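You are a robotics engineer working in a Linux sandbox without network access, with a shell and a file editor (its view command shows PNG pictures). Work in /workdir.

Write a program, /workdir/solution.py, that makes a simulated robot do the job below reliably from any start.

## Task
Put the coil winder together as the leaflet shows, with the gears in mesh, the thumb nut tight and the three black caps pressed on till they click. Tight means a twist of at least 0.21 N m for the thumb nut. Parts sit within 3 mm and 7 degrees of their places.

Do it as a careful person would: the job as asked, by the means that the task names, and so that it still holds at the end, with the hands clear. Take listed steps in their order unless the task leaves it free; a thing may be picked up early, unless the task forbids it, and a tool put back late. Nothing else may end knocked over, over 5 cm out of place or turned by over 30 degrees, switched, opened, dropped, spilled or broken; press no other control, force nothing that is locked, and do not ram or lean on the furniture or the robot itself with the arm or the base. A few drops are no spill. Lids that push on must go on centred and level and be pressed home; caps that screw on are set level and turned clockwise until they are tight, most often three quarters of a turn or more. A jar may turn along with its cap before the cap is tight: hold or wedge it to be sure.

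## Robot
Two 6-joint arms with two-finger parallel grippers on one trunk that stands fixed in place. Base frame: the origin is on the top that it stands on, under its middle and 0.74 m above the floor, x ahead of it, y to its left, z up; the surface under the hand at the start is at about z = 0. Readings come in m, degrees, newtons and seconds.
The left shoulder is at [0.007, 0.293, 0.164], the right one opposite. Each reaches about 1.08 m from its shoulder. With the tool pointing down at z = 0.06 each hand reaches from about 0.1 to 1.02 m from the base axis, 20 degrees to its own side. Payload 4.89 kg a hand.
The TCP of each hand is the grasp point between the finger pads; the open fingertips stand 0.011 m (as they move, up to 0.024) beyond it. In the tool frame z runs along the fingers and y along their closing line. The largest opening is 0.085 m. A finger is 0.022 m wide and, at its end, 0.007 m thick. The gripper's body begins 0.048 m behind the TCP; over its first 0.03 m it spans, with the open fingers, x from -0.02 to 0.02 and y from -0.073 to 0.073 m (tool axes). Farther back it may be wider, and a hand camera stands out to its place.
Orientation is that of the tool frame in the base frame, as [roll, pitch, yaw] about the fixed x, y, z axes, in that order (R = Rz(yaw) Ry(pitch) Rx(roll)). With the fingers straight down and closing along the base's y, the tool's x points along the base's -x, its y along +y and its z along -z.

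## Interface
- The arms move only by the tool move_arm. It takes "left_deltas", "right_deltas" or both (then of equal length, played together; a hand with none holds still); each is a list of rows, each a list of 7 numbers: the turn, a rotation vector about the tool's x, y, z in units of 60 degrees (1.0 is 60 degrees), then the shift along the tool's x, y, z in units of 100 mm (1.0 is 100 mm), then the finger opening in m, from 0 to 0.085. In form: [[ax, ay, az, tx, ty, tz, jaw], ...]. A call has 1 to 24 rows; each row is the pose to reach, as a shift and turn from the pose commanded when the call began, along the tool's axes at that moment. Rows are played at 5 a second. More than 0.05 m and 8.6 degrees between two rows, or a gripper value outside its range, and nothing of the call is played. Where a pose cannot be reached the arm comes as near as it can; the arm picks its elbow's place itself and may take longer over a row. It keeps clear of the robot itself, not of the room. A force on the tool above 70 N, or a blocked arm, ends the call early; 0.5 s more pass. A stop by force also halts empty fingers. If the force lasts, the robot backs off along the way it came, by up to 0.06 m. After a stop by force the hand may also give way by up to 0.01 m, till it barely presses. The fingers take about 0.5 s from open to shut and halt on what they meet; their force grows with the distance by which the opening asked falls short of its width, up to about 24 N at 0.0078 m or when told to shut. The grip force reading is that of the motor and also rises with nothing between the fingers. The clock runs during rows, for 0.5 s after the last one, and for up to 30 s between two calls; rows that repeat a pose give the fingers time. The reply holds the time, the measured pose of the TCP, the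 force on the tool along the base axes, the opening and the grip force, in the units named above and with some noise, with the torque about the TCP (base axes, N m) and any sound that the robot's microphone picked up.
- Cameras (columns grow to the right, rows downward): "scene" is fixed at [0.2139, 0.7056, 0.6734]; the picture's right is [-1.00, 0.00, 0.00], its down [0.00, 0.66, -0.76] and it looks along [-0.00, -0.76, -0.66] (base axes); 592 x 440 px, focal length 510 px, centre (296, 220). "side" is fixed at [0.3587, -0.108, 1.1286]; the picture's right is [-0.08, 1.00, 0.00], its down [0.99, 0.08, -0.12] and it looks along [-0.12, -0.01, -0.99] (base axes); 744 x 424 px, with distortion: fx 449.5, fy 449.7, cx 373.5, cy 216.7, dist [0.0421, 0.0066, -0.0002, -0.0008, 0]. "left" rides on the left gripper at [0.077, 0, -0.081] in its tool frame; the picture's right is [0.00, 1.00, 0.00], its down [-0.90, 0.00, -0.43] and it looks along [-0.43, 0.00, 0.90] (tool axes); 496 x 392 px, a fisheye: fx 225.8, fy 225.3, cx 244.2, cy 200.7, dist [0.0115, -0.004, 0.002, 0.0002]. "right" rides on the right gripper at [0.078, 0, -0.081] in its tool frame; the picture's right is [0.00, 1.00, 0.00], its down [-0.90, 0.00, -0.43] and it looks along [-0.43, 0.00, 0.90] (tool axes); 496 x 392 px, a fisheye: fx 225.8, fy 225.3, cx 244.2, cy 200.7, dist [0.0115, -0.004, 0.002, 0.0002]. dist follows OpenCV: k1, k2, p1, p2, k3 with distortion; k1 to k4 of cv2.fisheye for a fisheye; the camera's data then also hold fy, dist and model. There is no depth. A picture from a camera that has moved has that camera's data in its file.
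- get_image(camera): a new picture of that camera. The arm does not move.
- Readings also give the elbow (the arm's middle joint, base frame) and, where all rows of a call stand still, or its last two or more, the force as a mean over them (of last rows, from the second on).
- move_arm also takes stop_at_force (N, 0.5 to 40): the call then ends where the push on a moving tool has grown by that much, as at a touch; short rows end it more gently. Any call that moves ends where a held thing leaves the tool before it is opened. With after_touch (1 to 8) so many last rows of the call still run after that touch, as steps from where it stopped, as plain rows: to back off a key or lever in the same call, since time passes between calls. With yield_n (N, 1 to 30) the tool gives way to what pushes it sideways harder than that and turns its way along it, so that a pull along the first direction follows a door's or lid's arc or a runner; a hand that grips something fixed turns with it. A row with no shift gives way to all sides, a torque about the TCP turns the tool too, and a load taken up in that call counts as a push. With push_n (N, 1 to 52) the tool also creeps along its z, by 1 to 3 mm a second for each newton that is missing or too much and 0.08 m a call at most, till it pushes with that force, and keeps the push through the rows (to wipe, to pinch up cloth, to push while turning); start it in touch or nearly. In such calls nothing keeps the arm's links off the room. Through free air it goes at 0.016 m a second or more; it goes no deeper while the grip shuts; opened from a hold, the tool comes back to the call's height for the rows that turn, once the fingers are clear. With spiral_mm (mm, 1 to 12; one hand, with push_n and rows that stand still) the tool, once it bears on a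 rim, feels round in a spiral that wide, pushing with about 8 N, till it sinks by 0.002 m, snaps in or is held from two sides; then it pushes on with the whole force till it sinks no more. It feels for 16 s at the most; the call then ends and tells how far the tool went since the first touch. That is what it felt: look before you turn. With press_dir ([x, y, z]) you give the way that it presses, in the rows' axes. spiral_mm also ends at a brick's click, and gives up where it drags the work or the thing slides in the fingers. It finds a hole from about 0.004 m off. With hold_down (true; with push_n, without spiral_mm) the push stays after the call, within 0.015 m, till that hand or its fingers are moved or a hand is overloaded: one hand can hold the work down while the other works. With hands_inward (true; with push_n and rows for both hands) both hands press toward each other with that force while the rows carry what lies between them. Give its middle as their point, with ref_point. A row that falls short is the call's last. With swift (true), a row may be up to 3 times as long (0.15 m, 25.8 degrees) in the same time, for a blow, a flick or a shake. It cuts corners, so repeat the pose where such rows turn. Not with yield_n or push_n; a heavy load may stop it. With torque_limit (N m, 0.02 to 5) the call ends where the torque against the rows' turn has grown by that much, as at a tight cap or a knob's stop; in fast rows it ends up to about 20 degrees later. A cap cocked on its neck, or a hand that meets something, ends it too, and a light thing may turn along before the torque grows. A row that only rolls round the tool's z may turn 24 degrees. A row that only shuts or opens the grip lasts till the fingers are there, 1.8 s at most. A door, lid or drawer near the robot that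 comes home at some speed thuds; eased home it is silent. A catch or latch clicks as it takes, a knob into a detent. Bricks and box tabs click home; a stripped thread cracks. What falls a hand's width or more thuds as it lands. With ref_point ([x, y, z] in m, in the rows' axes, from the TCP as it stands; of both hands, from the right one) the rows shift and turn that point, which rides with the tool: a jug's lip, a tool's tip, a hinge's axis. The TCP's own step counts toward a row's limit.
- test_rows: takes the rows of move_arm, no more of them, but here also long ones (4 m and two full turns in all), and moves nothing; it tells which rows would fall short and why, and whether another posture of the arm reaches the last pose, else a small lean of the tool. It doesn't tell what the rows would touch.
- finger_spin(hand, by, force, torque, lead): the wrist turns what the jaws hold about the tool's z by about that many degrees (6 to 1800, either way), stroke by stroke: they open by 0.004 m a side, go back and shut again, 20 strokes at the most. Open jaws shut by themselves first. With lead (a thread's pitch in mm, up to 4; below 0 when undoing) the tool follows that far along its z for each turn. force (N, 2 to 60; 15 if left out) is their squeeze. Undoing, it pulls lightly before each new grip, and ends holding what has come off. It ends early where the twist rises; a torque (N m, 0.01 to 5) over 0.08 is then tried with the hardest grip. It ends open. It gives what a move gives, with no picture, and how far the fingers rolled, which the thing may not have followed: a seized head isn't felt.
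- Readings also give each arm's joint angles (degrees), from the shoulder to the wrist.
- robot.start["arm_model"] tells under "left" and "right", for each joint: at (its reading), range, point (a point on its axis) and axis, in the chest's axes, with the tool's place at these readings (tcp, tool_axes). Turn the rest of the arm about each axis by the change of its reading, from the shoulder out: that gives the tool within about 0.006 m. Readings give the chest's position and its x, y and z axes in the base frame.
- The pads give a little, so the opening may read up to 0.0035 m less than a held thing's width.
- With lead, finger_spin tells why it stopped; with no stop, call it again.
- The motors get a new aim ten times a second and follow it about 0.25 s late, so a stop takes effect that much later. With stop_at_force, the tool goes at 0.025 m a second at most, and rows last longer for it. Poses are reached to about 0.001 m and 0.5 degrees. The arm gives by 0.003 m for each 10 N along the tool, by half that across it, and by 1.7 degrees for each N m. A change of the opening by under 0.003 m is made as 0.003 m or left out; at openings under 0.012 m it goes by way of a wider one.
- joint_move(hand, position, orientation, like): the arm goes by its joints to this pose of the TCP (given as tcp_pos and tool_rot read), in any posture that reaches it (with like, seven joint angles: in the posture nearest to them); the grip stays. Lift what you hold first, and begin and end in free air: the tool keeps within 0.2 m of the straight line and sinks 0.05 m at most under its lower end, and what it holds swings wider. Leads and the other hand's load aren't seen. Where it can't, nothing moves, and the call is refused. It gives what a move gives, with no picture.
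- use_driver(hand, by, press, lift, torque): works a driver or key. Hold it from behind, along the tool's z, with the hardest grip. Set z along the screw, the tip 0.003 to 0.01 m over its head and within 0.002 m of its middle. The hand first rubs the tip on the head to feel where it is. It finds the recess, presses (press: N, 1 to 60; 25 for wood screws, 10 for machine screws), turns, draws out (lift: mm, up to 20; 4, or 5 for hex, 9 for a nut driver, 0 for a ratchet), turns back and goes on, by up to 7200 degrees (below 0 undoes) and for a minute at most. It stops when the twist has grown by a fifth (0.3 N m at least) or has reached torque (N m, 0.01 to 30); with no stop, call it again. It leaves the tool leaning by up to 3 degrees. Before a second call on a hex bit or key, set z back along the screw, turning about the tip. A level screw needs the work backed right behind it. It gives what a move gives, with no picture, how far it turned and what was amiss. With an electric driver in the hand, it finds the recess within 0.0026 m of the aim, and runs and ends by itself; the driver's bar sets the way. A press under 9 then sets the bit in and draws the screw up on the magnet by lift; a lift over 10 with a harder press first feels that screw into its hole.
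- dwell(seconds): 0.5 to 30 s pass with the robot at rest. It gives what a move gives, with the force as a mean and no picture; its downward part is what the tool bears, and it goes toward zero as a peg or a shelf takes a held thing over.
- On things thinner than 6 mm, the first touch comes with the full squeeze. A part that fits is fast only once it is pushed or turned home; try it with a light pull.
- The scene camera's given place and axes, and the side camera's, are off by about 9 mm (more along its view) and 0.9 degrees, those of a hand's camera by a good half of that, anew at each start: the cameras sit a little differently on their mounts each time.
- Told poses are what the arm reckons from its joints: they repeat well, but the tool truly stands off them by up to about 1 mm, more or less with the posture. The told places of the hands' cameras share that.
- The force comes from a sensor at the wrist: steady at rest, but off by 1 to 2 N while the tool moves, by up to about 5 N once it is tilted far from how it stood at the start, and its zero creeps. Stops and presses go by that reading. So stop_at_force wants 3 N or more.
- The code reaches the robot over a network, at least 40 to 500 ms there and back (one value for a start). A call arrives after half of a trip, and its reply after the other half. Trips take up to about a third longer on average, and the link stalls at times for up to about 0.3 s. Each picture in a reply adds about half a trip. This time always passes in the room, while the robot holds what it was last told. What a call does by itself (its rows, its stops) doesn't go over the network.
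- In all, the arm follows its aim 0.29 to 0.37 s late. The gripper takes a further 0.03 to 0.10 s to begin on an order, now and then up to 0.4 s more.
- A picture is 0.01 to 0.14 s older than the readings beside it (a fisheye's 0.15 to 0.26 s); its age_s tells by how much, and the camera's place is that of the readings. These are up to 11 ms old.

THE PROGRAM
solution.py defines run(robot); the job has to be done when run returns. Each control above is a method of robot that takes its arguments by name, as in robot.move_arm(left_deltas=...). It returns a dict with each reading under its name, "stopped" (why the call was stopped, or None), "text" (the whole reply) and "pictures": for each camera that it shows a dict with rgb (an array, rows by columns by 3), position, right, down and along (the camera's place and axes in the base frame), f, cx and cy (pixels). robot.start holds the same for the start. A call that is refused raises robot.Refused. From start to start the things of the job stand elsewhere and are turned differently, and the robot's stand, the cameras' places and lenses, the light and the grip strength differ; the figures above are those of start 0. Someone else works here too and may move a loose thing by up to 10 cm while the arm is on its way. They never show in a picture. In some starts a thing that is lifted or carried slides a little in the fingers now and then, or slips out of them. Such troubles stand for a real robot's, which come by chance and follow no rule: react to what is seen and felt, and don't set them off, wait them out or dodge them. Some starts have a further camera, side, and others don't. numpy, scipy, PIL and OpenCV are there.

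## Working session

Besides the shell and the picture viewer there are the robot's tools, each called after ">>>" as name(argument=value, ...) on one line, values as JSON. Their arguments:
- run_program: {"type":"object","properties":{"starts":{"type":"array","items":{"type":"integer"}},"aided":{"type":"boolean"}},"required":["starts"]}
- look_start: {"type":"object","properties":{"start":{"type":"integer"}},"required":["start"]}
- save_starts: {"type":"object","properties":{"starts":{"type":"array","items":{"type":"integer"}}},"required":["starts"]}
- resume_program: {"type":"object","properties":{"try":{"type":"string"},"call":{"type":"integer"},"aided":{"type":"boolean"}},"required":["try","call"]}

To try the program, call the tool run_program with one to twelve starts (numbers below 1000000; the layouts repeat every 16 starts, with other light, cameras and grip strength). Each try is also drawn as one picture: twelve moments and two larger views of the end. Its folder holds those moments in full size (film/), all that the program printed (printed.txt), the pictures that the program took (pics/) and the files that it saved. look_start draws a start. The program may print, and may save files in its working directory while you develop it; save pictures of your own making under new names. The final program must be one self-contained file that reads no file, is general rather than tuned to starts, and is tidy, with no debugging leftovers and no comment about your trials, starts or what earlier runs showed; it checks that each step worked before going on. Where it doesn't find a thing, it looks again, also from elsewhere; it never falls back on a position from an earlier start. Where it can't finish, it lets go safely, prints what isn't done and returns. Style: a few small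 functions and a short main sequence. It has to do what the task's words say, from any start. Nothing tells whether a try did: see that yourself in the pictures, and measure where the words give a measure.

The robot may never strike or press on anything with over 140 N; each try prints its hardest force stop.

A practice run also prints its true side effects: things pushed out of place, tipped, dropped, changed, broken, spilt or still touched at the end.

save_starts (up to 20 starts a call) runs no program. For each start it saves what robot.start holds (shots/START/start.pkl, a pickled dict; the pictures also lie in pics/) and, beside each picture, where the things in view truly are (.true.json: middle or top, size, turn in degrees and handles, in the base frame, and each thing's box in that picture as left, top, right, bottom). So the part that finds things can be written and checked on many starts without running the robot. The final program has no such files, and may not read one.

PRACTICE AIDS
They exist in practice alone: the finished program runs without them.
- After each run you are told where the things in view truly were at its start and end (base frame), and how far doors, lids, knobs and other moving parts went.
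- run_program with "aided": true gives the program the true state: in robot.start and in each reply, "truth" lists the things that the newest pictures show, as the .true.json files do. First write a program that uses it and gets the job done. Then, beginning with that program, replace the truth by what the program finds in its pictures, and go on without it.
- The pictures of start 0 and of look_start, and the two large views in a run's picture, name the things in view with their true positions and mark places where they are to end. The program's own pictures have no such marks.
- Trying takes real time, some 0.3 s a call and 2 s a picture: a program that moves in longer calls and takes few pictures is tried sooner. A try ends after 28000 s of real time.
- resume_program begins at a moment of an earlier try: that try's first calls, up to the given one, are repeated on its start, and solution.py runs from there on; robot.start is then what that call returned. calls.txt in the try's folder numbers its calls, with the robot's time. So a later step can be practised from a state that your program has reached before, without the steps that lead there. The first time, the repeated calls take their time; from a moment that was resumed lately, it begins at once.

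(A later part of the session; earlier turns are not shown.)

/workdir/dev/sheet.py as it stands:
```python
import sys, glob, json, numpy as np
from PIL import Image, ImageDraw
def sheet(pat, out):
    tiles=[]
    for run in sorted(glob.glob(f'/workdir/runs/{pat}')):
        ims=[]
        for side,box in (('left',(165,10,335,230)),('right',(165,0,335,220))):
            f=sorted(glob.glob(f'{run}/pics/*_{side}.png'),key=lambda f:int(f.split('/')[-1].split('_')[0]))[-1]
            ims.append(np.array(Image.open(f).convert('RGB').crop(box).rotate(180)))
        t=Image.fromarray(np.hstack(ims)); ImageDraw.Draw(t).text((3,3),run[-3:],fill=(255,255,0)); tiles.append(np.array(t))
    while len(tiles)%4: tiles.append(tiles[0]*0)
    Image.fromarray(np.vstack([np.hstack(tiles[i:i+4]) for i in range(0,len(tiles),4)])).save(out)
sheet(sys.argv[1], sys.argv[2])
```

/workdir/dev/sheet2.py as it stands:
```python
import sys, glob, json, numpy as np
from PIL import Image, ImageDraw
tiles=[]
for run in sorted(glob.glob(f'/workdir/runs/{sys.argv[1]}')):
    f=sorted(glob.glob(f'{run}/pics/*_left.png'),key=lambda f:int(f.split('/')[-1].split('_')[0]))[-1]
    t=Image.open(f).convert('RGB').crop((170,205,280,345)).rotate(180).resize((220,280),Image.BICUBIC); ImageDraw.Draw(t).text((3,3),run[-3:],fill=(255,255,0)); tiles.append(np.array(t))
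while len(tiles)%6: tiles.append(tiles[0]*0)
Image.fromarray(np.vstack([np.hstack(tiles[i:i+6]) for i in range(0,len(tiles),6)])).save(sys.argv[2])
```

>>> run_program(starts=[512,513,514,515,516,517,518,519,520,521,522,523])

```text
start 512: the program ran to its end; ended at 1315 s after 647 calls; force stops 0; side effects: none; picture: runs/050_start512/film.png
truly, at the start (base frame, m): brake pad middle [0.166, 0.198, 0.008], turned -72.0 degrees; brake pad middle [0.336, 0.158, 0.008], turned -72.0 degrees; wire spool middle [0.305, 0.237, 0.024], turned -72.0 degrees; pressure plate middle [0.265, 0.135, 0.008], turned -72.0 degrees; guide pulley middle [0.193, 0.112, 0.011], turned -72.0 degrees; chuck pinion middle [0.21, -0.358, 0.022], turned -83.0 degrees; idler gear middle [0.225, -0.447, 0.014], turned -83.0 degrees; crank gear middle [0.358, -0.422, 0.023], turned -83.0 degrees; winding mandrel middle [0.464, -0.144, 0.032], turned -94.0 degrees; thumb nut middle [0.232, 0.219, 0.012], turned -72.0 degrees; push cap middle [0.279, -0.345, 0.011], turned -83.0 degrees; push cap middle [0.28, -0.401, 0.011], turned -83.0 degrees; push cap middle [0.343, -0.338, 0.011], turned -83.0 degrees; leaflet middle [0.64, -0.053, 0.133], turned -97.0 degrees; mandrel holder middle [0.464, -0.144, 0.009], turned -94.0 degrees; small carton middle [0.707, 0.36, 0.045], turned -84.0 degrees
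truly, at the end (base frame, m): brake pad middle [0.327, 0.028, 0.018], turned -8.0 degrees; brake pad middle [0.327, 0.028, 0.065], turned 61.0 degrees; wire spool middle [0.327, 0.028, 0.041], turned 49.0 degrees; pressure plate middle [0.327, 0.028, 0.073], turned 59.0 degrees; guide pulley middle [0.305, -0.034, 0.042], turned 70.0 degrees; chuck pinion middle [0.327, -0.086, 0.034], turned 67.0 degrees; idler gear middle [0.327, -0.117, 0.026], turned 98.0 degrees; crank gear middle [0.327, -0.161, 0.035], turned -90.0 degrees; winding mandrel middle [0.327, -0.086, 0.065], turned -40.0 degrees; thumb nut middle [0.327, 0.028, 0.085], turned 150.0 degrees; push cap middle [0.305, -0.034, 0.057], turned -70.0 degrees; push cap middle [0.327, -0.161, 0.044], turned 112.0 degrees; push cap middle [0.327, -0.117, 0.044], turned -23.0 degrees; gear tray middle [0.29, -0.399, 0.008], turned -83.0 degrees; mandrel holder middle [0.464, -0.144, 0.009], turned -94.0 degrees; spool parts tray middle [0.251, 0.178, 0.008], turned -72.0 degrees
brake pad: stopped in row 4 (left hand): the held thing left the tool; the commanded pose is now the measured one

start 513: the program ran to its end; ended at 1125 s after 526 calls; force stops 0; side effects: none; picture: runs/050_start513/film.png
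truly, at the start (base frame, m): brake pad middle [0.236, 0.361, 0.008], turned -59.0 degrees; brake pad middle [0.411, 0.362, 0.008], turned -59.0 degrees; wire spool middle [0.363, 0.432, 0.024], turned -59.0 degrees; pressure plate middle [0.347, 0.323, 0.008], turned -59.0 degrees; guide pulley middle [0.283, 0.284, 0.011], turned -59.0 degrees; chuck pinion middle [0.243, -0.249, 0.022], turned -80.0 degrees; idler gear middle [0.265, -0.336, 0.014], turned -80.0 degrees; crank gear middle [0.396, -0.302, 0.023], turned -80.0 degrees; winding mandrel middle [0.47, -0.026, 0.032], turned -87.0 degrees; thumb nut middle [0.296, 0.397, 0.012], turned -59.0 degrees; push cap middle [0.311, -0.231, 0.011], turned -80.0 degrees; push cap middle [0.316, -0.286, 0.011], turned -80.0 degrees; push cap middle [0.375, -0.219, 0.011], turned -80.0 degrees; leaflet middle [0.636, 0.129, 0.133], turned -84.0 degrees; spool parts tray middle [0.324, 0.361, 0.008], turned -59.0 degrees; mandrel holder middle [0.47, -0.026, 0.009], turned -87.0 degrees
truly, at the end (base frame, m): brake pad middle [0.327, 0.128, 0.018], turned 4.0 degrees; brake pad middle [0.327, 0.128, 0.065], turned 32.0 degrees; wire spool middle [0.327, 0.128, 0.041], turned 29.0 degrees; pressure plate middle [0.327, 0.128, 0.073], turned 48.0 degrees; guide pulley middle [0.305, 0.066, 0.042], turned 63.0 degrees; chuck pinion middle [0.327, 0.014, 0.034], turned -112.0 degrees; idler gear middle [0.327, -0.016, 0.026], turned 17.0 degrees; crank gear middle [0.327, -0.061, 0.035], turned -90.0 degrees; winding mandrel middle [0.327, 0.014, 0.065], turned -42.0 degrees; thumb nut middle [0.327, 0.128, 0.085], turned 133.0 degrees; push cap middle [0.305, 0.066, 0.057], turned -25.0 degrees; push cap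 middle [0.327, -0.017, 0.044], turned -20.0 degrees; push cap middle [0.327, -0.061, 0.044], turned -22.0 degrees; gear tray middle [0.326, -0.284, 0.008], turned -80.0 degrees; spool parts tray middle [0.324, 0.361, 0.008], turned -59.0 degrees; leaflet middle [0.636, 0.129, 0.133], turned -84.0 degrees
brake pad: it is not in the hand

start 514: the program ran to its end; ended at 1006 s after 476 calls; force stops 0; side effects: none; picture: runs/050_start514/film.png
truly, at the start (base frame, m): brake pad middle [0.248, 0.35, 0.008], turned -91.0 degrees; brake pad middle [0.396, 0.256, 0.008], turned -91.0 degrees; wire spool middle [0.393, 0.341, 0.024], turned -91.0 degrees; pressure plate middle [0.321, 0.258, 0.008], turned -91.0 degrees; guide pulley middle [0.246, 0.26, 0.011], turned -91.0 degrees; chuck pinion middle [0.241, -0.242, 0.022], turned -92.0 degrees; idler gear middle [0.244, -0.332, 0.014], turned -92.0 degrees; crank gear middle [0.379, -0.326, 0.023], turned -92.0 degrees; winding mandrel middle [0.433, -0.121, 0.032], turned -92.0 degrees; thumb nut middle [0.318, 0.348, 0.012], turned -91.0 degrees; push cap middle [0.311, -0.239, 0.011], turned -92.0 degrees; push cap middle [0.305, -0.294, 0.011], turned -92.0 degrees; push cap middle [0.376, -0.241, 0.011], turned -92.0 degrees; leaflet middle [0.618, -0.077, 0.133], turned -89.0 degrees; small carton middle [0.657, 0.41, 0.045], turned -84.0 degrees; mandrel holder middle [0.433, -0.121, 0.009], turned -92.0 degrees
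truly, at the end (base frame, m): brake pad middle [0.277, 0.079, 0.018], turned 119.0 degrees; brake pad middle [0.277, 0.078, 0.066], turned 24.0 degrees; wire spool middle [0.277, 0.078, 0.042], turned 17.0 degrees; pressure plate middle [0.277, 0.079, 0.073], turned 30.0 degrees; guide pulley middle [0.255, 0.016, 0.042], turned 84.0 degrees; chuck pinion middle [0.277, -0.036, 0.034], turned -135.0 degrees; idler gear middle [0.277, -0.067, 0.026], turned -86.0 degrees; crank gear middle [0.277, -0.111, 0.035], turned -88.0 degrees; winding mandrel middle [0.277, -0.036, 0.065], turned -41.0 degrees; thumb nut middle [0.277, 0.078, 0.085], turned -140.0 degrees; push cap middle [0.277, -0.067, 0.044], turned -24.0 degrees; push cap middle [0.255, 0.016, 0.057], turned -28.0 degrees; push cap middle [0.277, -0.111, 0.044], turned -23.0 degrees; gear tray middle [0.315, -0.294, 0.008], turned -92.0 degrees; spool parts tray middle [0.322, 0.303, 0.008], turned -91.0 degrees; mandrel holder middle [0.433, -0.121, 0.009], turned -92.0 degrees

start 515: the program ran to its end; ended at 920 s after 529 calls; force stops 0; side effects: none; picture: runs/050_start515/film.png
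truly, at the start (base frame, m): brake pad middle [0.234, 0.424, 0.008], turned -99.0 degrees; brake pad middle [0.368, 0.311, 0.008], turned -99.0 degrees; wire spool middle [0.376, 0.396, 0.024], turned -99.0 degrees; pressure plate middle [0.294, 0.323, 0.008], turned -99.0 degrees; guide pulley middle [0.22, 0.335, 0.011], turned -99.0 degrees; chuck pinion middle [0.25, -0.289, 0.022], turned -68.0 degrees; idler gear middle [0.288, -0.37, 0.014], turned -68.0 degrees; crank gear middle [0.41, -0.311, 0.023], turned -68.0 degrees; winding mandrel middle [0.478, 0.023, 0.032], turned -130.0 degrees; thumb nut middle [0.303, 0.413, 0.012], turned -99.0 degrees; push cap middle [0.313, -0.258, 0.011], turned -68.0 degrees; push cap middle [0.329, -0.311, 0.011], turned -68.0 degrees; push cap middle [0.373, -0.234, 0.011], turned -68.0 degrees; spool parts tray middle [0.301, 0.368, 0.008], turned -99.0 degrees; mandrel holder middle [0.477, 0.023, 0.009], turned -130.0 degrees; leaflet middle [0.644, 0.05, 0.133], turned -89.0 degrees
truly, at the end (base frame, m): brake pad middle [0.327, 0.128, 0.065], turned 104.0 degrees; brake pad middle [0.327, 0.128, 0.018], turned 19.0 degrees; wire spool middle [0.327, 0.128, 0.041], turned -5.0 degrees; pressure plate middle [0.328, 0.128, 0.073], turned 23.0 degrees; guide pulley middle [0.305, 0.066, 0.042], turned 147.0 degrees; chuck pinion middle [0.327, 0.014, 0.034], turned -50.0 degrees; idler gear middle [0.327, -0.017, 0.026], turned 17.0 degrees; crank gear middle [0.327, -0.061, 0.035], turned -90.0 degrees; winding mandrel middle [0.327, 0.014, 0.065], turned -86.0 degrees; thumb nut middle [0.327, 0.128, 0.085], turned 171.0 degrees; push cap middle [0.327, -0.017, 0.044], turned -13.0 degrees; push cap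 middle [0.305, 0.066, 0.057], turned 0.0 degrees; push cap middle [0.327, -0.061, 0.044], turned -10.0 degrees; gear tray middle [0.338, -0.307, 0.008], turned -68.0 degrees; spool parts tray middle [0.301, 0.368, 0.008], turned -99.0 degrees; small carton middle [0.707, 0.46, 0.045], turned -84.0 degrees

start 516: the program ran to its end; ended at 1150 s after 625 calls; force stops 0; side effects: none; picture: runs/050_start516/film.png
truly, at the start (base frame, m): brake pad middle [0.234, 0.424, 0.008], turned -105.0 degrees; brake pad middle [0.356, 0.298, 0.008], turned -105.0 degrees; wire spool middle [0.373, 0.382, 0.024], turned -105.0 degrees; pressure plate middle [0.284, 0.318, 0.008], turned -105.0 degrees; guide pulley middle [0.211, 0.337, 0.011], turned -105.0 degrees; chuck pinion middle [0.21, -0.266, 0.022], turned -75.0 degrees; idler gear middle [0.238, -0.351, 0.014], turned -75.0 degrees; crank gear middle [0.366, -0.307, 0.023], turned -75.0 degrees; winding mandrel middle [0.439, -0.099, 0.032], turned -63.0 degrees; thumb nut middle [0.302, 0.406, 0.012], turned -105.0 degrees; push cap middle [0.277, -0.243, 0.011], turned -75.0 degrees; push cap middle [0.286, -0.297, 0.011], turned -75.0 degrees; push cap middle [0.339, -0.226, 0.011], turned -75.0 degrees; small carton middle [0.707, 0.46, 0.045], turned -84.0 degrees; leaflet middle [0.68, 0.12, 0.133], turned -90.0 degrees; mandrel holder middle [0.439, -0.099, 0.009], turned -63.0 degrees
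truly, at the end (base frame, m): brake pad middle [0.327, 0.128, 0.018], turned 45.0 degrees; brake pad middle [0.327, 0.128, 0.065], turned 7.0 degrees; wire spool middle [0.327, 0.128, 0.042], turned -9.0 degrees; pressure plate middle [0.327, 0.128, 0.073], turned 17.0 degrees; guide pulley middle [0.305, 0.066, 0.042], turned -5.0 degrees; chuck pinion middle [0.327, 0.014, 0.034], turned -60.0 degrees; idler gear middle [0.327, -0.016, 0.026], turned -18.0 degrees; crank gear middle [0.327, -0.061, 0.035], turned -90.0 degrees; winding mandrel middle [0.327, 0.014, 0.065], turned -14.0 degrees; thumb nut middle [0.327, 0.128, 0.085], turned -140.0 degrees; push cap middle [0.305, 0.066, 0.057], turned -23.0 degrees; push cap middle [0.327, -0.016, 0.044], turned -23.0 degrees; push cap middle [0.327, -0.061, 0.044], turned -23.0 degrees; gear tray middle [0.296, -0.295, 0.008], turned -75.0 degrees; spool parts tray middle [0.295, 0.359, 0.008], turned -105.0 degrees; mandrel holder middle [0.438, -0.098, 0.009], turned -64.0 degrees
pressure plate: it is not in the hand
pressure plate: the fingers met something beside it

start 517: the program ran to its end; ended at 1621 s after 869 calls; force stops 0; side effects: none; picture: runs/050_start517/film.png
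truly, at the start (base frame, m): brake pad middle [0.222, 0.274, 0.008], turned -63.0 degrees; brake pad middle [0.397, 0.26, 0.008], turned -63.0 degrees; wire spool middle [0.354, 0.334, 0.024], turned -63.0 degrees; pressure plate middle [0.33, 0.227, 0.008], turned -63.0 degrees; guide pulley middle [0.263, 0.193, 0.011], turned -63.0 degrees; chuck pinion middle [0.409, -0.308, 0.022], turned -91.0 degrees; idler gear middle [0.412, -0.398, 0.014], turned -91.0 degrees; crank gear middle [0.547, -0.391, 0.023], turned -91.0 degrees; winding mandrel middle [0.441, -0.166, 0.032], turned -56.0 degrees; thumb nut middle [0.285, 0.305, 0.012], turned -63.0 degrees; push cap middle [0.479, -0.305, 0.011], turned -91.0 degrees; push cap middle [0.473, -0.36, 0.011], turned -91.0 degrees; push cap middle [0.544, -0.306, 0.011], turned -91.0 degrees; small carton middle [0.707, 0.36, 0.045], turned -84.0 degrees; leaflet middle [0.642, 0.003, 0.133], turned -84.0 degrees; mandrel holder middle [0.441, -0.166, 0.009], turned -56.0 degrees
truly, at the end (base frame, m): brake pad middle [0.327, 0.028, 0.018], turned 75.0 degrees; brake pad middle [0.327, 0.028, 0.065], turned 49.0 degrees; wire spool middle [0.327, 0.028, 0.042], turned 78.0 degrees; pressure plate middle [0.327, 0.028, 0.073], turned 68.0 degrees; guide pulley middle [0.305, -0.034, 0.042], turned 111.0 degrees; chuck pinion middle [0.327, -0.086, 0.034], turned -18.0 degrees; idler gear middle [0.327, -0.117, 0.026], turned 14.0 degrees; crank gear middle [0.327, -0.161, 0.035], turned -89.0 degrees; winding mandrel middle [0.327, -0.086, 0.065], turned 167.0 degrees; thumb nut middle [0.327, 0.028, 0.085], turned -72.0 degrees; push cap middle [0.327, -0.117, 0.044], turned -22.0 degrees; push cap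 middle [0.305, -0.034, 0.057], turned -21.0 degrees; push cap middle [0.327, -0.161, 0.044], turned -23.0 degrees; spool parts tray middle [0.31, 0.267, 0.008], turned -63.0 degrees; mandrel holder middle [0.441, -0.166, 0.009], turned -56.0 degrees; gear tray middle [0.483, -0.36, 0.008], turned -91.0 degrees
pressure plate: stopped in row 4 (left hand): the held thing left the tool; the commanded pose is now the measured one
mandrel: stopped in row 8 (right hand): the held thing left the tool; the commanded pose is now the measured one
mandrel: the fingers did not get hold of it

start 518: the program ran to its end; ended at 869 s after 482 calls; force stops 0; side effects: none; picture: runs/050_start518/film.png
truly, at the start (base frame, m): brake pad middle [0.211, 0.346, 0.008], turned -80.0 degrees; brake pad middle [0.374, 0.283, 0.008], turned -80.0 degrees; wire spool middle [0.354, 0.366, 0.024], turned -80.0 degrees; pressure plate middle [0.3, 0.27, 0.008], turned -80.0 degrees; guide pulley middle [0.226, 0.258, 0.011], turned -80.0 degrees; chuck pinion middle [0.262, -0.255, 0.022], turned -88.0 degrees; idler gear middle [0.271, -0.345, 0.014], turned -88.0 degrees; crank gear middle [0.405, -0.33, 0.023], turned -88.0 degrees; winding mandrel middle [0.452, -0.009, 0.032], turned -110.0 degrees; thumb nut middle [0.28, 0.358, 0.012], turned -80.0 degrees; push cap middle [0.332, -0.248, 0.011], turned -88.0 degrees; push cap middle [0.329, -0.303, 0.011], turned -88.0 degrees; push cap middle [0.397, -0.245, 0.011], turned -88.0 degrees; small carton middle [0.657, 0.41, 0.045], turned -84.0 degrees; leaflet middle [0.615, 0.004, 0.133], turned -94.0 degrees; mandrel holder middle [0.451, -0.009, 0.009], turned -110.0 degrees
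truly, at the end (base frame, m): brake pad middle [0.277, 0.078, 0.065], turned 123.0 degrees; brake pad middle [0.277, 0.078, 0.018], turned 34.0 degrees; wire spool middle [0.277, 0.078, 0.041], turned 17.0 degrees; pressure plate middle [0.277, 0.078, 0.073], turned 42.0 degrees; guide pulley middle [0.255, 0.016, 0.042], turned 95.0 degrees; chuck pinion middle [0.277, -0.036, 0.034], turned -35.0 degrees; idler gear middle [0.277, -0.066, 0.026], turned -59.0 degrees; crank gear middle [0.277, -0.111, 0.035], turned -89.0 degrees; winding mandrel middle [0.277, -0.035, 0.065], turned -66.0 degrees; thumb nut middle [0.277, 0.078, 0.085], turned -130.0 degrees; push cap middle [0.277, -0.066, 0.044], turned -30.0 degrees; push cap middle [0.255, 0.016, 0.057], turned -22.0 degrees; push cap middle [0.277, -0.111, 0.044], turned -25.0 degrees; gear tray middle [0.339, -0.302, 0.008], turned -88.0 degrees; spool parts tray middle [0.292, 0.315, 0.008], turned -80.0 degrees; small carton middle [0.657, 0.41, 0.045], turned -84.0 degrees

start 519: the program ran to its end; ended at 1032 s after 495 calls; force stops 0; side effects: none; picture: runs/050_start519/film.png
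truly, at the start (base frame, m): brake pad middle [0.257, 0.364, 0.008], turned -88.0 degrees; brake pad middle [0.411, 0.28, 0.008], turned -88.0 degrees; wire spool middle [0.402, 0.365, 0.024], turned -88.0 degrees; pressure plate middle [0.336, 0.277, 0.008], turned -88.0 degrees; guide pulley middle [0.261, 0.274, 0.011], turned -88.0 degrees; chuck pinion middle [0.226, -0.192, 0.022], turned -97.0 degrees; idler gear middle [0.219, -0.282, 0.014], turned -97.0 degrees; crank gear middle [0.355, -0.29, 0.023], turned -97.0 degrees; winding mandrel middle [0.477, -0.079, 0.032], turned -59.0 degrees; thumb nut middle [0.327, 0.367, 0.012], turned -88.0 degrees; push cap middle [0.296, -0.196, 0.011], turned -97.0 degrees; push cap middle [0.284, -0.25, 0.011], turned -97.0 degrees; push cap middle [0.36, -0.205, 0.011], turned -97.0 degrees; leaflet middle [0.673, -0.005, 0.133], turned -91.0 degrees; small carton middle [0.707, 0.46, 0.045], turned -84.0 degrees; mandrel holder middle [0.477, -0.079, 0.009], turned -59.0 degrees
truly, at the end (base frame, m): brake pad middle [0.327, 0.128, 0.066], turned 31.0 degrees; brake pad middle [0.327, 0.128, 0.018], turned 22.0 degrees; wire spool middle [0.327, 0.128, 0.042], turned 18.0 degrees; pressure plate middle [0.327, 0.128, 0.073], turned 30.0 degrees; guide pulley middle [0.305, 0.066, 0.042], turned 94.0 degrees; chuck pinion middle [0.327, 0.014, 0.034], turned -78.0 degrees; idler gear middle [0.327, -0.017, 0.026], turned -45.0 degrees; crank gear middle [0.327, -0.061, 0.035], turned -88.0 degrees; winding mandrel middle [0.327, 0.014, 0.065], turned -9.0 degrees; thumb nut middle [0.327, 0.128, 0.085], turned -134.0 degrees; push cap middle [0.305, 0.066, 0.057], turned -52.0 degrees; push cap middle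 [0.327, -0.061, 0.044], turned 21.0 degrees; push cap middle [0.327, -0.017, 0.044], turned -42.0 degrees; spool parts tray middle [0.334, 0.322, 0.008], turned -88.0 degrees; gear tray middle [0.294, -0.251, 0.008], turned -97.0 degrees; mandrel holder middle [0.477, -0.079, 0.009], turned -59.0 degrees

start 520: the program ran to its end; ended at 1155 s after 590 calls; force stops 0; side effects: none; picture: runs/050_start520/film.png
truly, at the start (base frame, m): brake pad middle [0.351, 0.354, 0.008], turned -96.0 degrees; brake pad middle [0.49, 0.248, 0.008], turned -96.0 degrees; wire spool middle [0.494, 0.333, 0.024], turned -96.0 degrees; pressure plate middle [0.415, 0.256, 0.008], turned -96.0 degrees; guide pulley middle [0.341, 0.264, 0.011], turned -96.0 degrees; chuck pinion middle [0.25, -0.22, 0.022], turned -112.0 degrees; idler gear middle [0.221, -0.305, 0.014], turned -112.0 degrees; crank gear middle [0.35, -0.347, 0.023], turned -112.0 degrees; winding mandrel middle [0.485, -0.095, 0.032], turned -70.0 degrees; thumb nut middle [0.42, 0.346, 0.012], turned -96.0 degrees; push cap middle [0.317, -0.241, 0.011], turned -112.0 degrees; push cap middle [0.292, -0.29, 0.011], turned -112.0 degrees; push cap middle [0.377, -0.266, 0.011], turned -112.0 degrees; small carton middle [0.707, 0.46, 0.045], turned -84.0 degrees; spool parts tray middle [0.42, 0.301, 0.008], turned -96.0 degrees; mandrel holder middle [0.485, -0.095, 0.009], turned -70.0 degrees
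truly, at the end (base frame, m): brake pad middle [0.327, 0.128, 0.018], turned 8.0 degrees; brake pad middle [0.327, 0.128, 0.065], turned 15.0 degrees; wire spool middle [0.327, 0.128, 0.042], turned 13.0 degrees; pressure plate middle [0.327, 0.128, 0.073], turned -138.0 degrees; guide pulley middle [0.305, 0.066, 0.042], turned 19.0 degrees; chuck pinion middle [0.327, 0.014, 0.034], turned -135.0 degrees; idler gear middle [0.327, -0.016, 0.026], turned -106.0 degrees; crank gear middle [0.327, -0.061, 0.035], turned -89.0 degrees; winding mandrel middle [0.327, 0.014, 0.065], turned -17.0 degrees; thumb nut middle [0.327, 0.128, 0.085], turned -133.0 degrees; push cap middle [0.327, -0.016, 0.044], turned -66.0 degrees; push cap middle [0.327, -0.061, 0.044], turned -52.0 degrees; push cap middle [0.305, 0.066, 0.057], turned -48.0 degrees; spool parts tray middle [0.42, 0.301, 0.008], turned -96.0 degrees; gear tray middle [0.301, -0.294, 0.008], turned -112.0 degrees; mandrel holder middle [0.485, -0.095, 0.009], turned -70.0 degrees
spool: stopped in row 3 (left hand): the held thing left the tool; the commanded pose is now the measured one
pressure plate: stopped in row 16 (left hand): the held thing left the tool; the commanded pose is now the measured one

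start 521: the program ran to its end; ended at 1024 s after 508 calls; force stops 0; side effects: none; picture: runs/050_start521/film.png
truly, at the start (base frame, m): brake pad middle [0.246, 0.416, 0.008], turned -110.0 degrees; brake pad middle [0.355, 0.279, 0.008], turned -110.0 degrees; wire spool middle [0.38, 0.36, 0.024], turned -110.0 degrees; pressure plate middle [0.285, 0.305, 0.008], turned -110.0 degrees; guide pulley middle [0.214, 0.331, 0.011], turned -110.0 degrees; chuck pinion middle [0.3, -0.252, 0.022], turned -91.0 degrees; idler gear middle [0.303, -0.342, 0.014], turned -91.0 degrees; crank gear middle [0.438, -0.336, 0.023], turned -91.0 degrees; winding mandrel middle [0.447, 0.045, 0.032], turned -64.0 degrees; thumb nut middle [0.311, 0.391, 0.012], turned -110.0 degrees; push cap middle [0.37, -0.249, 0.011], turned -91.0 degrees; push cap middle [0.364, -0.304, 0.011], turned -91.0 degrees; push cap middle [0.435, -0.25, 0.011], turned -91.0 degrees; leaflet middle [0.661, -0.067, 0.133], turned -90.0 degrees; mandrel holder middle [0.447, 0.045, 0.009], turned -64.0 degrees; small carton middle [0.707, 0.46, 0.045], turned -84.0 degrees
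truly, at the end (base frame, m): brake pad middle [0.327, 0.128, 0.018], turned -7.0 degrees; brake pad middle [0.327, 0.128, 0.065], turned 5.0 degrees; wire spool middle [0.327, 0.128, 0.041], turned -11.0 degrees; pressure plate middle [0.327, 0.128, 0.073], turned -3.0 degrees; guide pulley middle [0.305, 0.066, 0.042], turned 24.0 degrees; chuck pinion middle [0.327, 0.014, 0.034], turned -46.0 degrees; idler gear middle [0.327, -0.017, 0.026], turned -6.0 degrees; crank gear middle [0.327, -0.061, 0.035], turned -89.0 degrees; winding mandrel middle [0.327, 0.014, 0.065], turned -24.0 degrees; thumb nut middle [0.327, 0.128, 0.085], turned 160.0 degrees; push cap middle [0.327, -0.061, 0.044], turned -23.0 degrees; push cap middle [0.327, -0.017, 0.044], turned -23.0 degrees; push cap middle [0.305, 0.066, 0.057], turned -23.0 degrees; gear tray middle [0.374, -0.304, 0.008], turned -92.0 degrees; spool parts tray middle [0.3, 0.347, 0.008], turned -110.0 degrees; mandrel holder middle [0.447, 0.045, 0.009], turned -64.0 degrees

start 522: the program ran to its end; ended at 1396 s after 669 calls; force stops 0; side effects: none; picture: runs/050_start522/film.png
truly, at the start (base frame, m): brake pad middle [0.204, 0.423, 0.008], turned -76.0 degrees; brake pad middle [0.372, 0.374, 0.008], turned -76.0 degrees; wire spool middle [0.346, 0.455, 0.024], turned -76.0 degrees; pressure plate middle [0.299, 0.355, 0.008], turned -76.0 degrees; guide pulley middle [0.226, 0.336, 0.011], turned -76.0 degrees; chuck pinion middle [0.139, -0.184, 0.022], turned -93.0 degrees; idler gear middle [0.138, -0.274, 0.014], turned -93.0 degrees; crank gear middle [0.274, -0.272, 0.023], turned -93.0 degrees; winding mandrel middle [0.38, -0.08, 0.032], turned -96.0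 degrees; thumb nut middle [0.272, 0.441, 0.012], turned -76.0 degrees; push cap middle [0.209, -0.183, 0.011], turned -93.0 degrees; push cap middle [0.201, -0.238, 0.011], turned -93.0 degrees; push cap middle [0.274, -0.187, 0.011], turned -93.0 degrees; large unit middle [0.352, 0.935, 0.047], turned -30.0 degrees; leaflet middle [0.579, 0.048, 0.133], turned -93.0 degrees; large unit middle [0.352, 0.987, 0.047], turned -50.0 degrees
truly, at the end (base frame, m): brake pad middle [0.277, 0.178, 0.065], turned 82.0 degrees; brake pad middle [0.277, 0.178, 0.018], turned 42.0 degrees; wire spool middle [0.277, 0.178, 0.042], turned 8.0 degrees; pressure plate middle [0.278, 0.178, 0.073], turned 58.0 degrees; guide pulley middle [0.255, 0.116, 0.042], turned 99.0 degrees; chuck pinion middle [0.277, 0.064, 0.034], turned -92.0 degrees; idler gear middle [0.277, 0.033, 0.026], turned -59.0 degrees; crank gear middle [0.277, -0.011, 0.035], turned -90.0 degrees; winding mandrel middle [0.277, 0.064, 0.065], turned -52.0 degrees; thumb nut middle [0.277, 0.178, 0.085], turned -142.0 degrees; push cap middle [0.277, -0.011, 0.044], turned -69.0 degrees; push cap middle [0.255, 0.116, 0.057], turned -34.0 degrees; push cap middle [0.277, 0.033, 0.044], turned -70.0 degrees; spool parts tray middle [0.288, 0.398, 0.008], turned -76.0 degrees; gear tray middle [0.211, -0.238, 0.008], turned -93.0 degrees; mandrel holder middle [0.38, -0.08, 0.009], turned -96.0 degrees
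brake pad: it is not in the hand

start 523: the program ran to its end; ended at 981 s after 516 calls; force stops 0; side effects: none; picture: runs/050_start523/film.png
truly, at the start (base frame, m): brake pad middle [0.2, 0.368, 0.008], turned -75.0 degrees; brake pad middle [0.368, 0.318, 0.008], turned -75.0 degrees; wire spool middle [0.342, 0.399, 0.024], turned -75.0 degrees; pressure plate middle [0.295, 0.299, 0.008], turned -75.0 degrees; guide pulley middle [0.222, 0.281, 0.011], turned -75.0 degrees; chuck pinion middle [0.41, -0.206, 0.022], turned -112.0 degrees; idler gear middle [0.381, -0.291, 0.014], turned -112.0 degrees; crank gear middle [0.51, -0.333, 0.023], turned -112.0 degrees; winding mandrel middle [0.443, -0.015, 0.032], turned -56.0 degrees; thumb nut middle [0.268, 0.385, 0.012], turned -75.0 degrees; push cap middle [0.477, -0.228, 0.011], turned -112.0 degrees; push cap middle [0.452, -0.277, 0.011], turned -112.0 degrees; push cap middle [0.537, -0.253, 0.011], turned -112.0 degrees; leaflet middle [0.634, 0.139, 0.133], turned -84.0 degrees; mandrel holder middle [0.443, -0.015, 0.009], turned -56.0 degrees; small carton middle [0.707, 0.46, 0.045], turned -84.0 degrees
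truly, at the end (base frame, m): brake pad middle [0.327, 0.128, 0.018], turned -42.0 degrees; brake pad middle [0.327, 0.128, 0.065], turned 24.0 degrees; wire spool middle [0.327, 0.128, 0.041], turned 13.0 degrees; pressure plate middle [0.327, 0.128, 0.073], turned 42.0 degrees; guide pulley middle [0.305, 0.066, 0.042], turned 11.0 degrees; chuck pinion middle [0.327, 0.014, 0.034], turned -78.0 degrees; idler gear middle [0.327, -0.016, 0.026], turned -25.0 degrees; crank gear middle [0.327, -0.061, 0.035], turned -89.0 degrees; winding mandrel middle [0.327, 0.014, 0.065], turned -13.0 degrees; thumb nut middle [0.327, 0.128, 0.085], turned 157.0 degrees; push cap middle [0.327, -0.061, 0.044], turned -48.0 degrees; push cap middle [0.305, 0.066, 0.057], turned -42.0 degrees; push cap middle [0.327, -0.017, 0.044], turned -68.0 degrees; spool parts tray middle [0.284, 0.343, 0.008], turned -76.0 degrees; gear tray middle [0.461, -0.281, 0.008], turned -112.0 degrees; leaflet middle [0.634, 0.139, 0.133], turned -84.0 degrees
brake pad: it is not in the hand
```

```bash
cd /workdir/dev && python sheet.py '050_*' /workdir/v/g50.png; python sheet2.py '050_*' /workdir/v/s50.png; cmp ../solution.py ../runs/050_start523/solution.py && echo same; grep -c -E "note\(|Spy|pickle|open\(" ../solution.py; cat ../runs/050_start5*/printed.txt | cut -c1-70 | sort | uniq -c; grep -n "#" ../solution.py | grep -v -- "-----" | cut -c1-130
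```

```text
same
0
      3 brake pad: it is not in the hand
      1 brake pad: stopped in row 4 (left hand): the held thing left the tool;
      1 mandrel: stopped in row 8 (right hand): the held thing left the tool; 
      1 mandrel: the fingers did not get hold of it
      1 pressure plate: it is not in the hand
      1 pressure plate: stopped in row 16 (left hand): the held thing left the
      1 pressure plate: stopped in row 4 (left hand): the held thing left the 
      1 pressure plate: the fingers met something beside it
      1 spool: stopped in row 3 (left hand): the held thing left the tool; the
14:CLEAR = 0.135                     # height of the TCP at which an empty hand clears all the work
47:LENS = np.array([0.0, -0.0346, -0.1062])      # the lens as seen from the TCP, along the camera's axes
48:MAT = np.array([0.76, 1.0, 0.958])            # the colour of the bench's mat in neutral light
56:        self.rgb = raw + np.float32(gain - 1) * np.minimum(raw, 2.2 * (255 - raw))      # highlights carry no cast
214:        self.mount = np.zeros(6)      # correction to the told place of its camera
215:        self.gain = np.ones(3)        # correction to its camera's colours
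216:        self.base = None              # pose of the winder's base as this hand finds it
217:        self.columns = {}             # what stands in the way, as upright cylinders: x, y, radius and top
219:        self.mishap = None            # where it last lost or missed the part that it is fitting
220:        self.misses = []              # places and yaws at which a grasp failed
221:        self.part = None              # what it holds
222:        self.load = np.zeros(3)       # the foot of that part in the tool frame
223:        self.slant = 0.0              # the lean at which that part stands upright
224:        self.askew = 180.0            # the base's yaw less the hand's when that part goes on
355:PLATE_SIZE = (0.1344, 0.0543, 0.012)          # half its length, half its width and its height
420:TRAY, RIM = 0.004, 0.016                      # heights of a tray's floor and rim
440:    radius: float                 # of the face that shows from above
441:    face: float                   # height of that face above the part's foot
442:    rims: tuple                   # its sharp edges
443:    width: float                  # where the fingers take it
444:    tips: float                   # height of the fingertips above its foot
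445:    body: tuple = ()              # its shape as cylinders (radius, bottom, top); a fallen part is taken by the first
446:    lobes: tuple = None           # number, radius and height of its teeth or corners
447:    skirt: tuple = None           # edges at its foot, which show only from their own side
448:    leeway: float = 55.0          # the tilt from which it drops onto its foot when let go
1102:SPOOL_POST = (-0.0976, 0.0, 0.088)            # tips of the posts on the base
1109:TIGHT = 0.24                                  # N m, a little over what the nut needs
1116:    seat: float                   # height of the part's foot once it is set on
1117:    finish: object = None         # what has to be done to it then
```

View /workdir/v/g50.png

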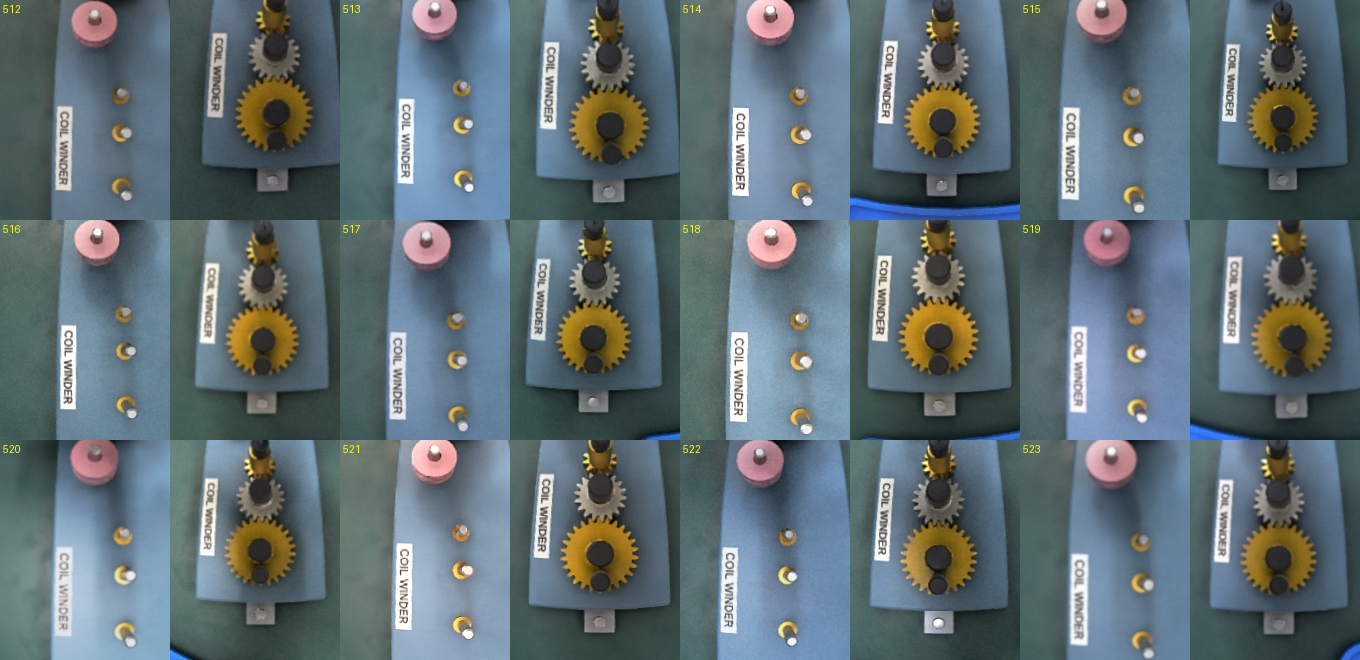

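View /workdir/v/s50.png

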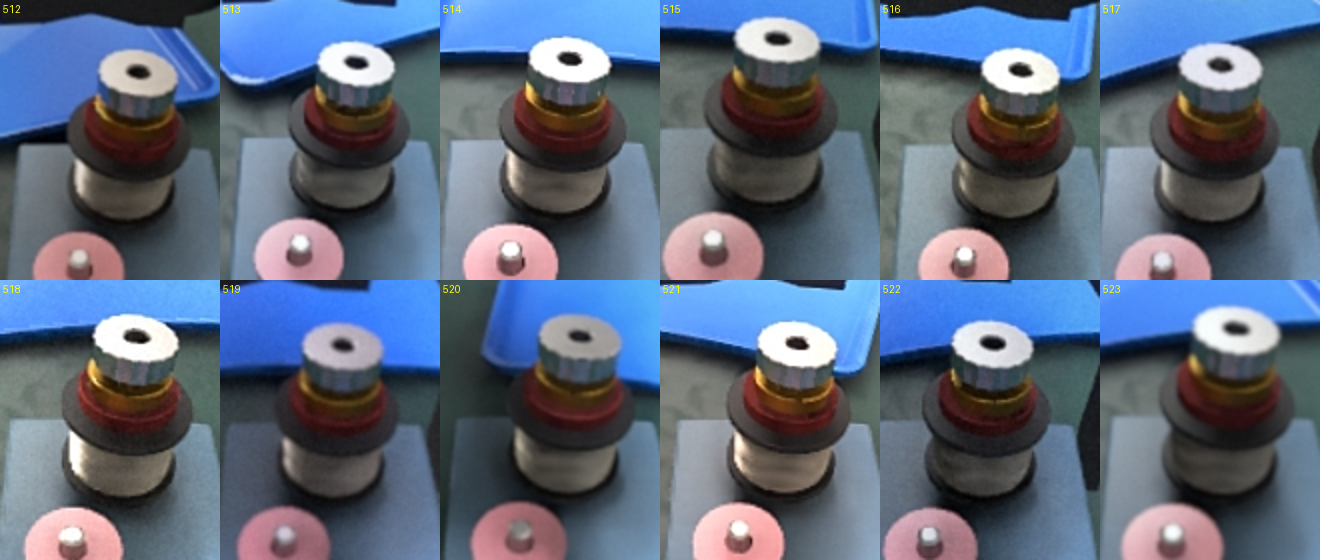

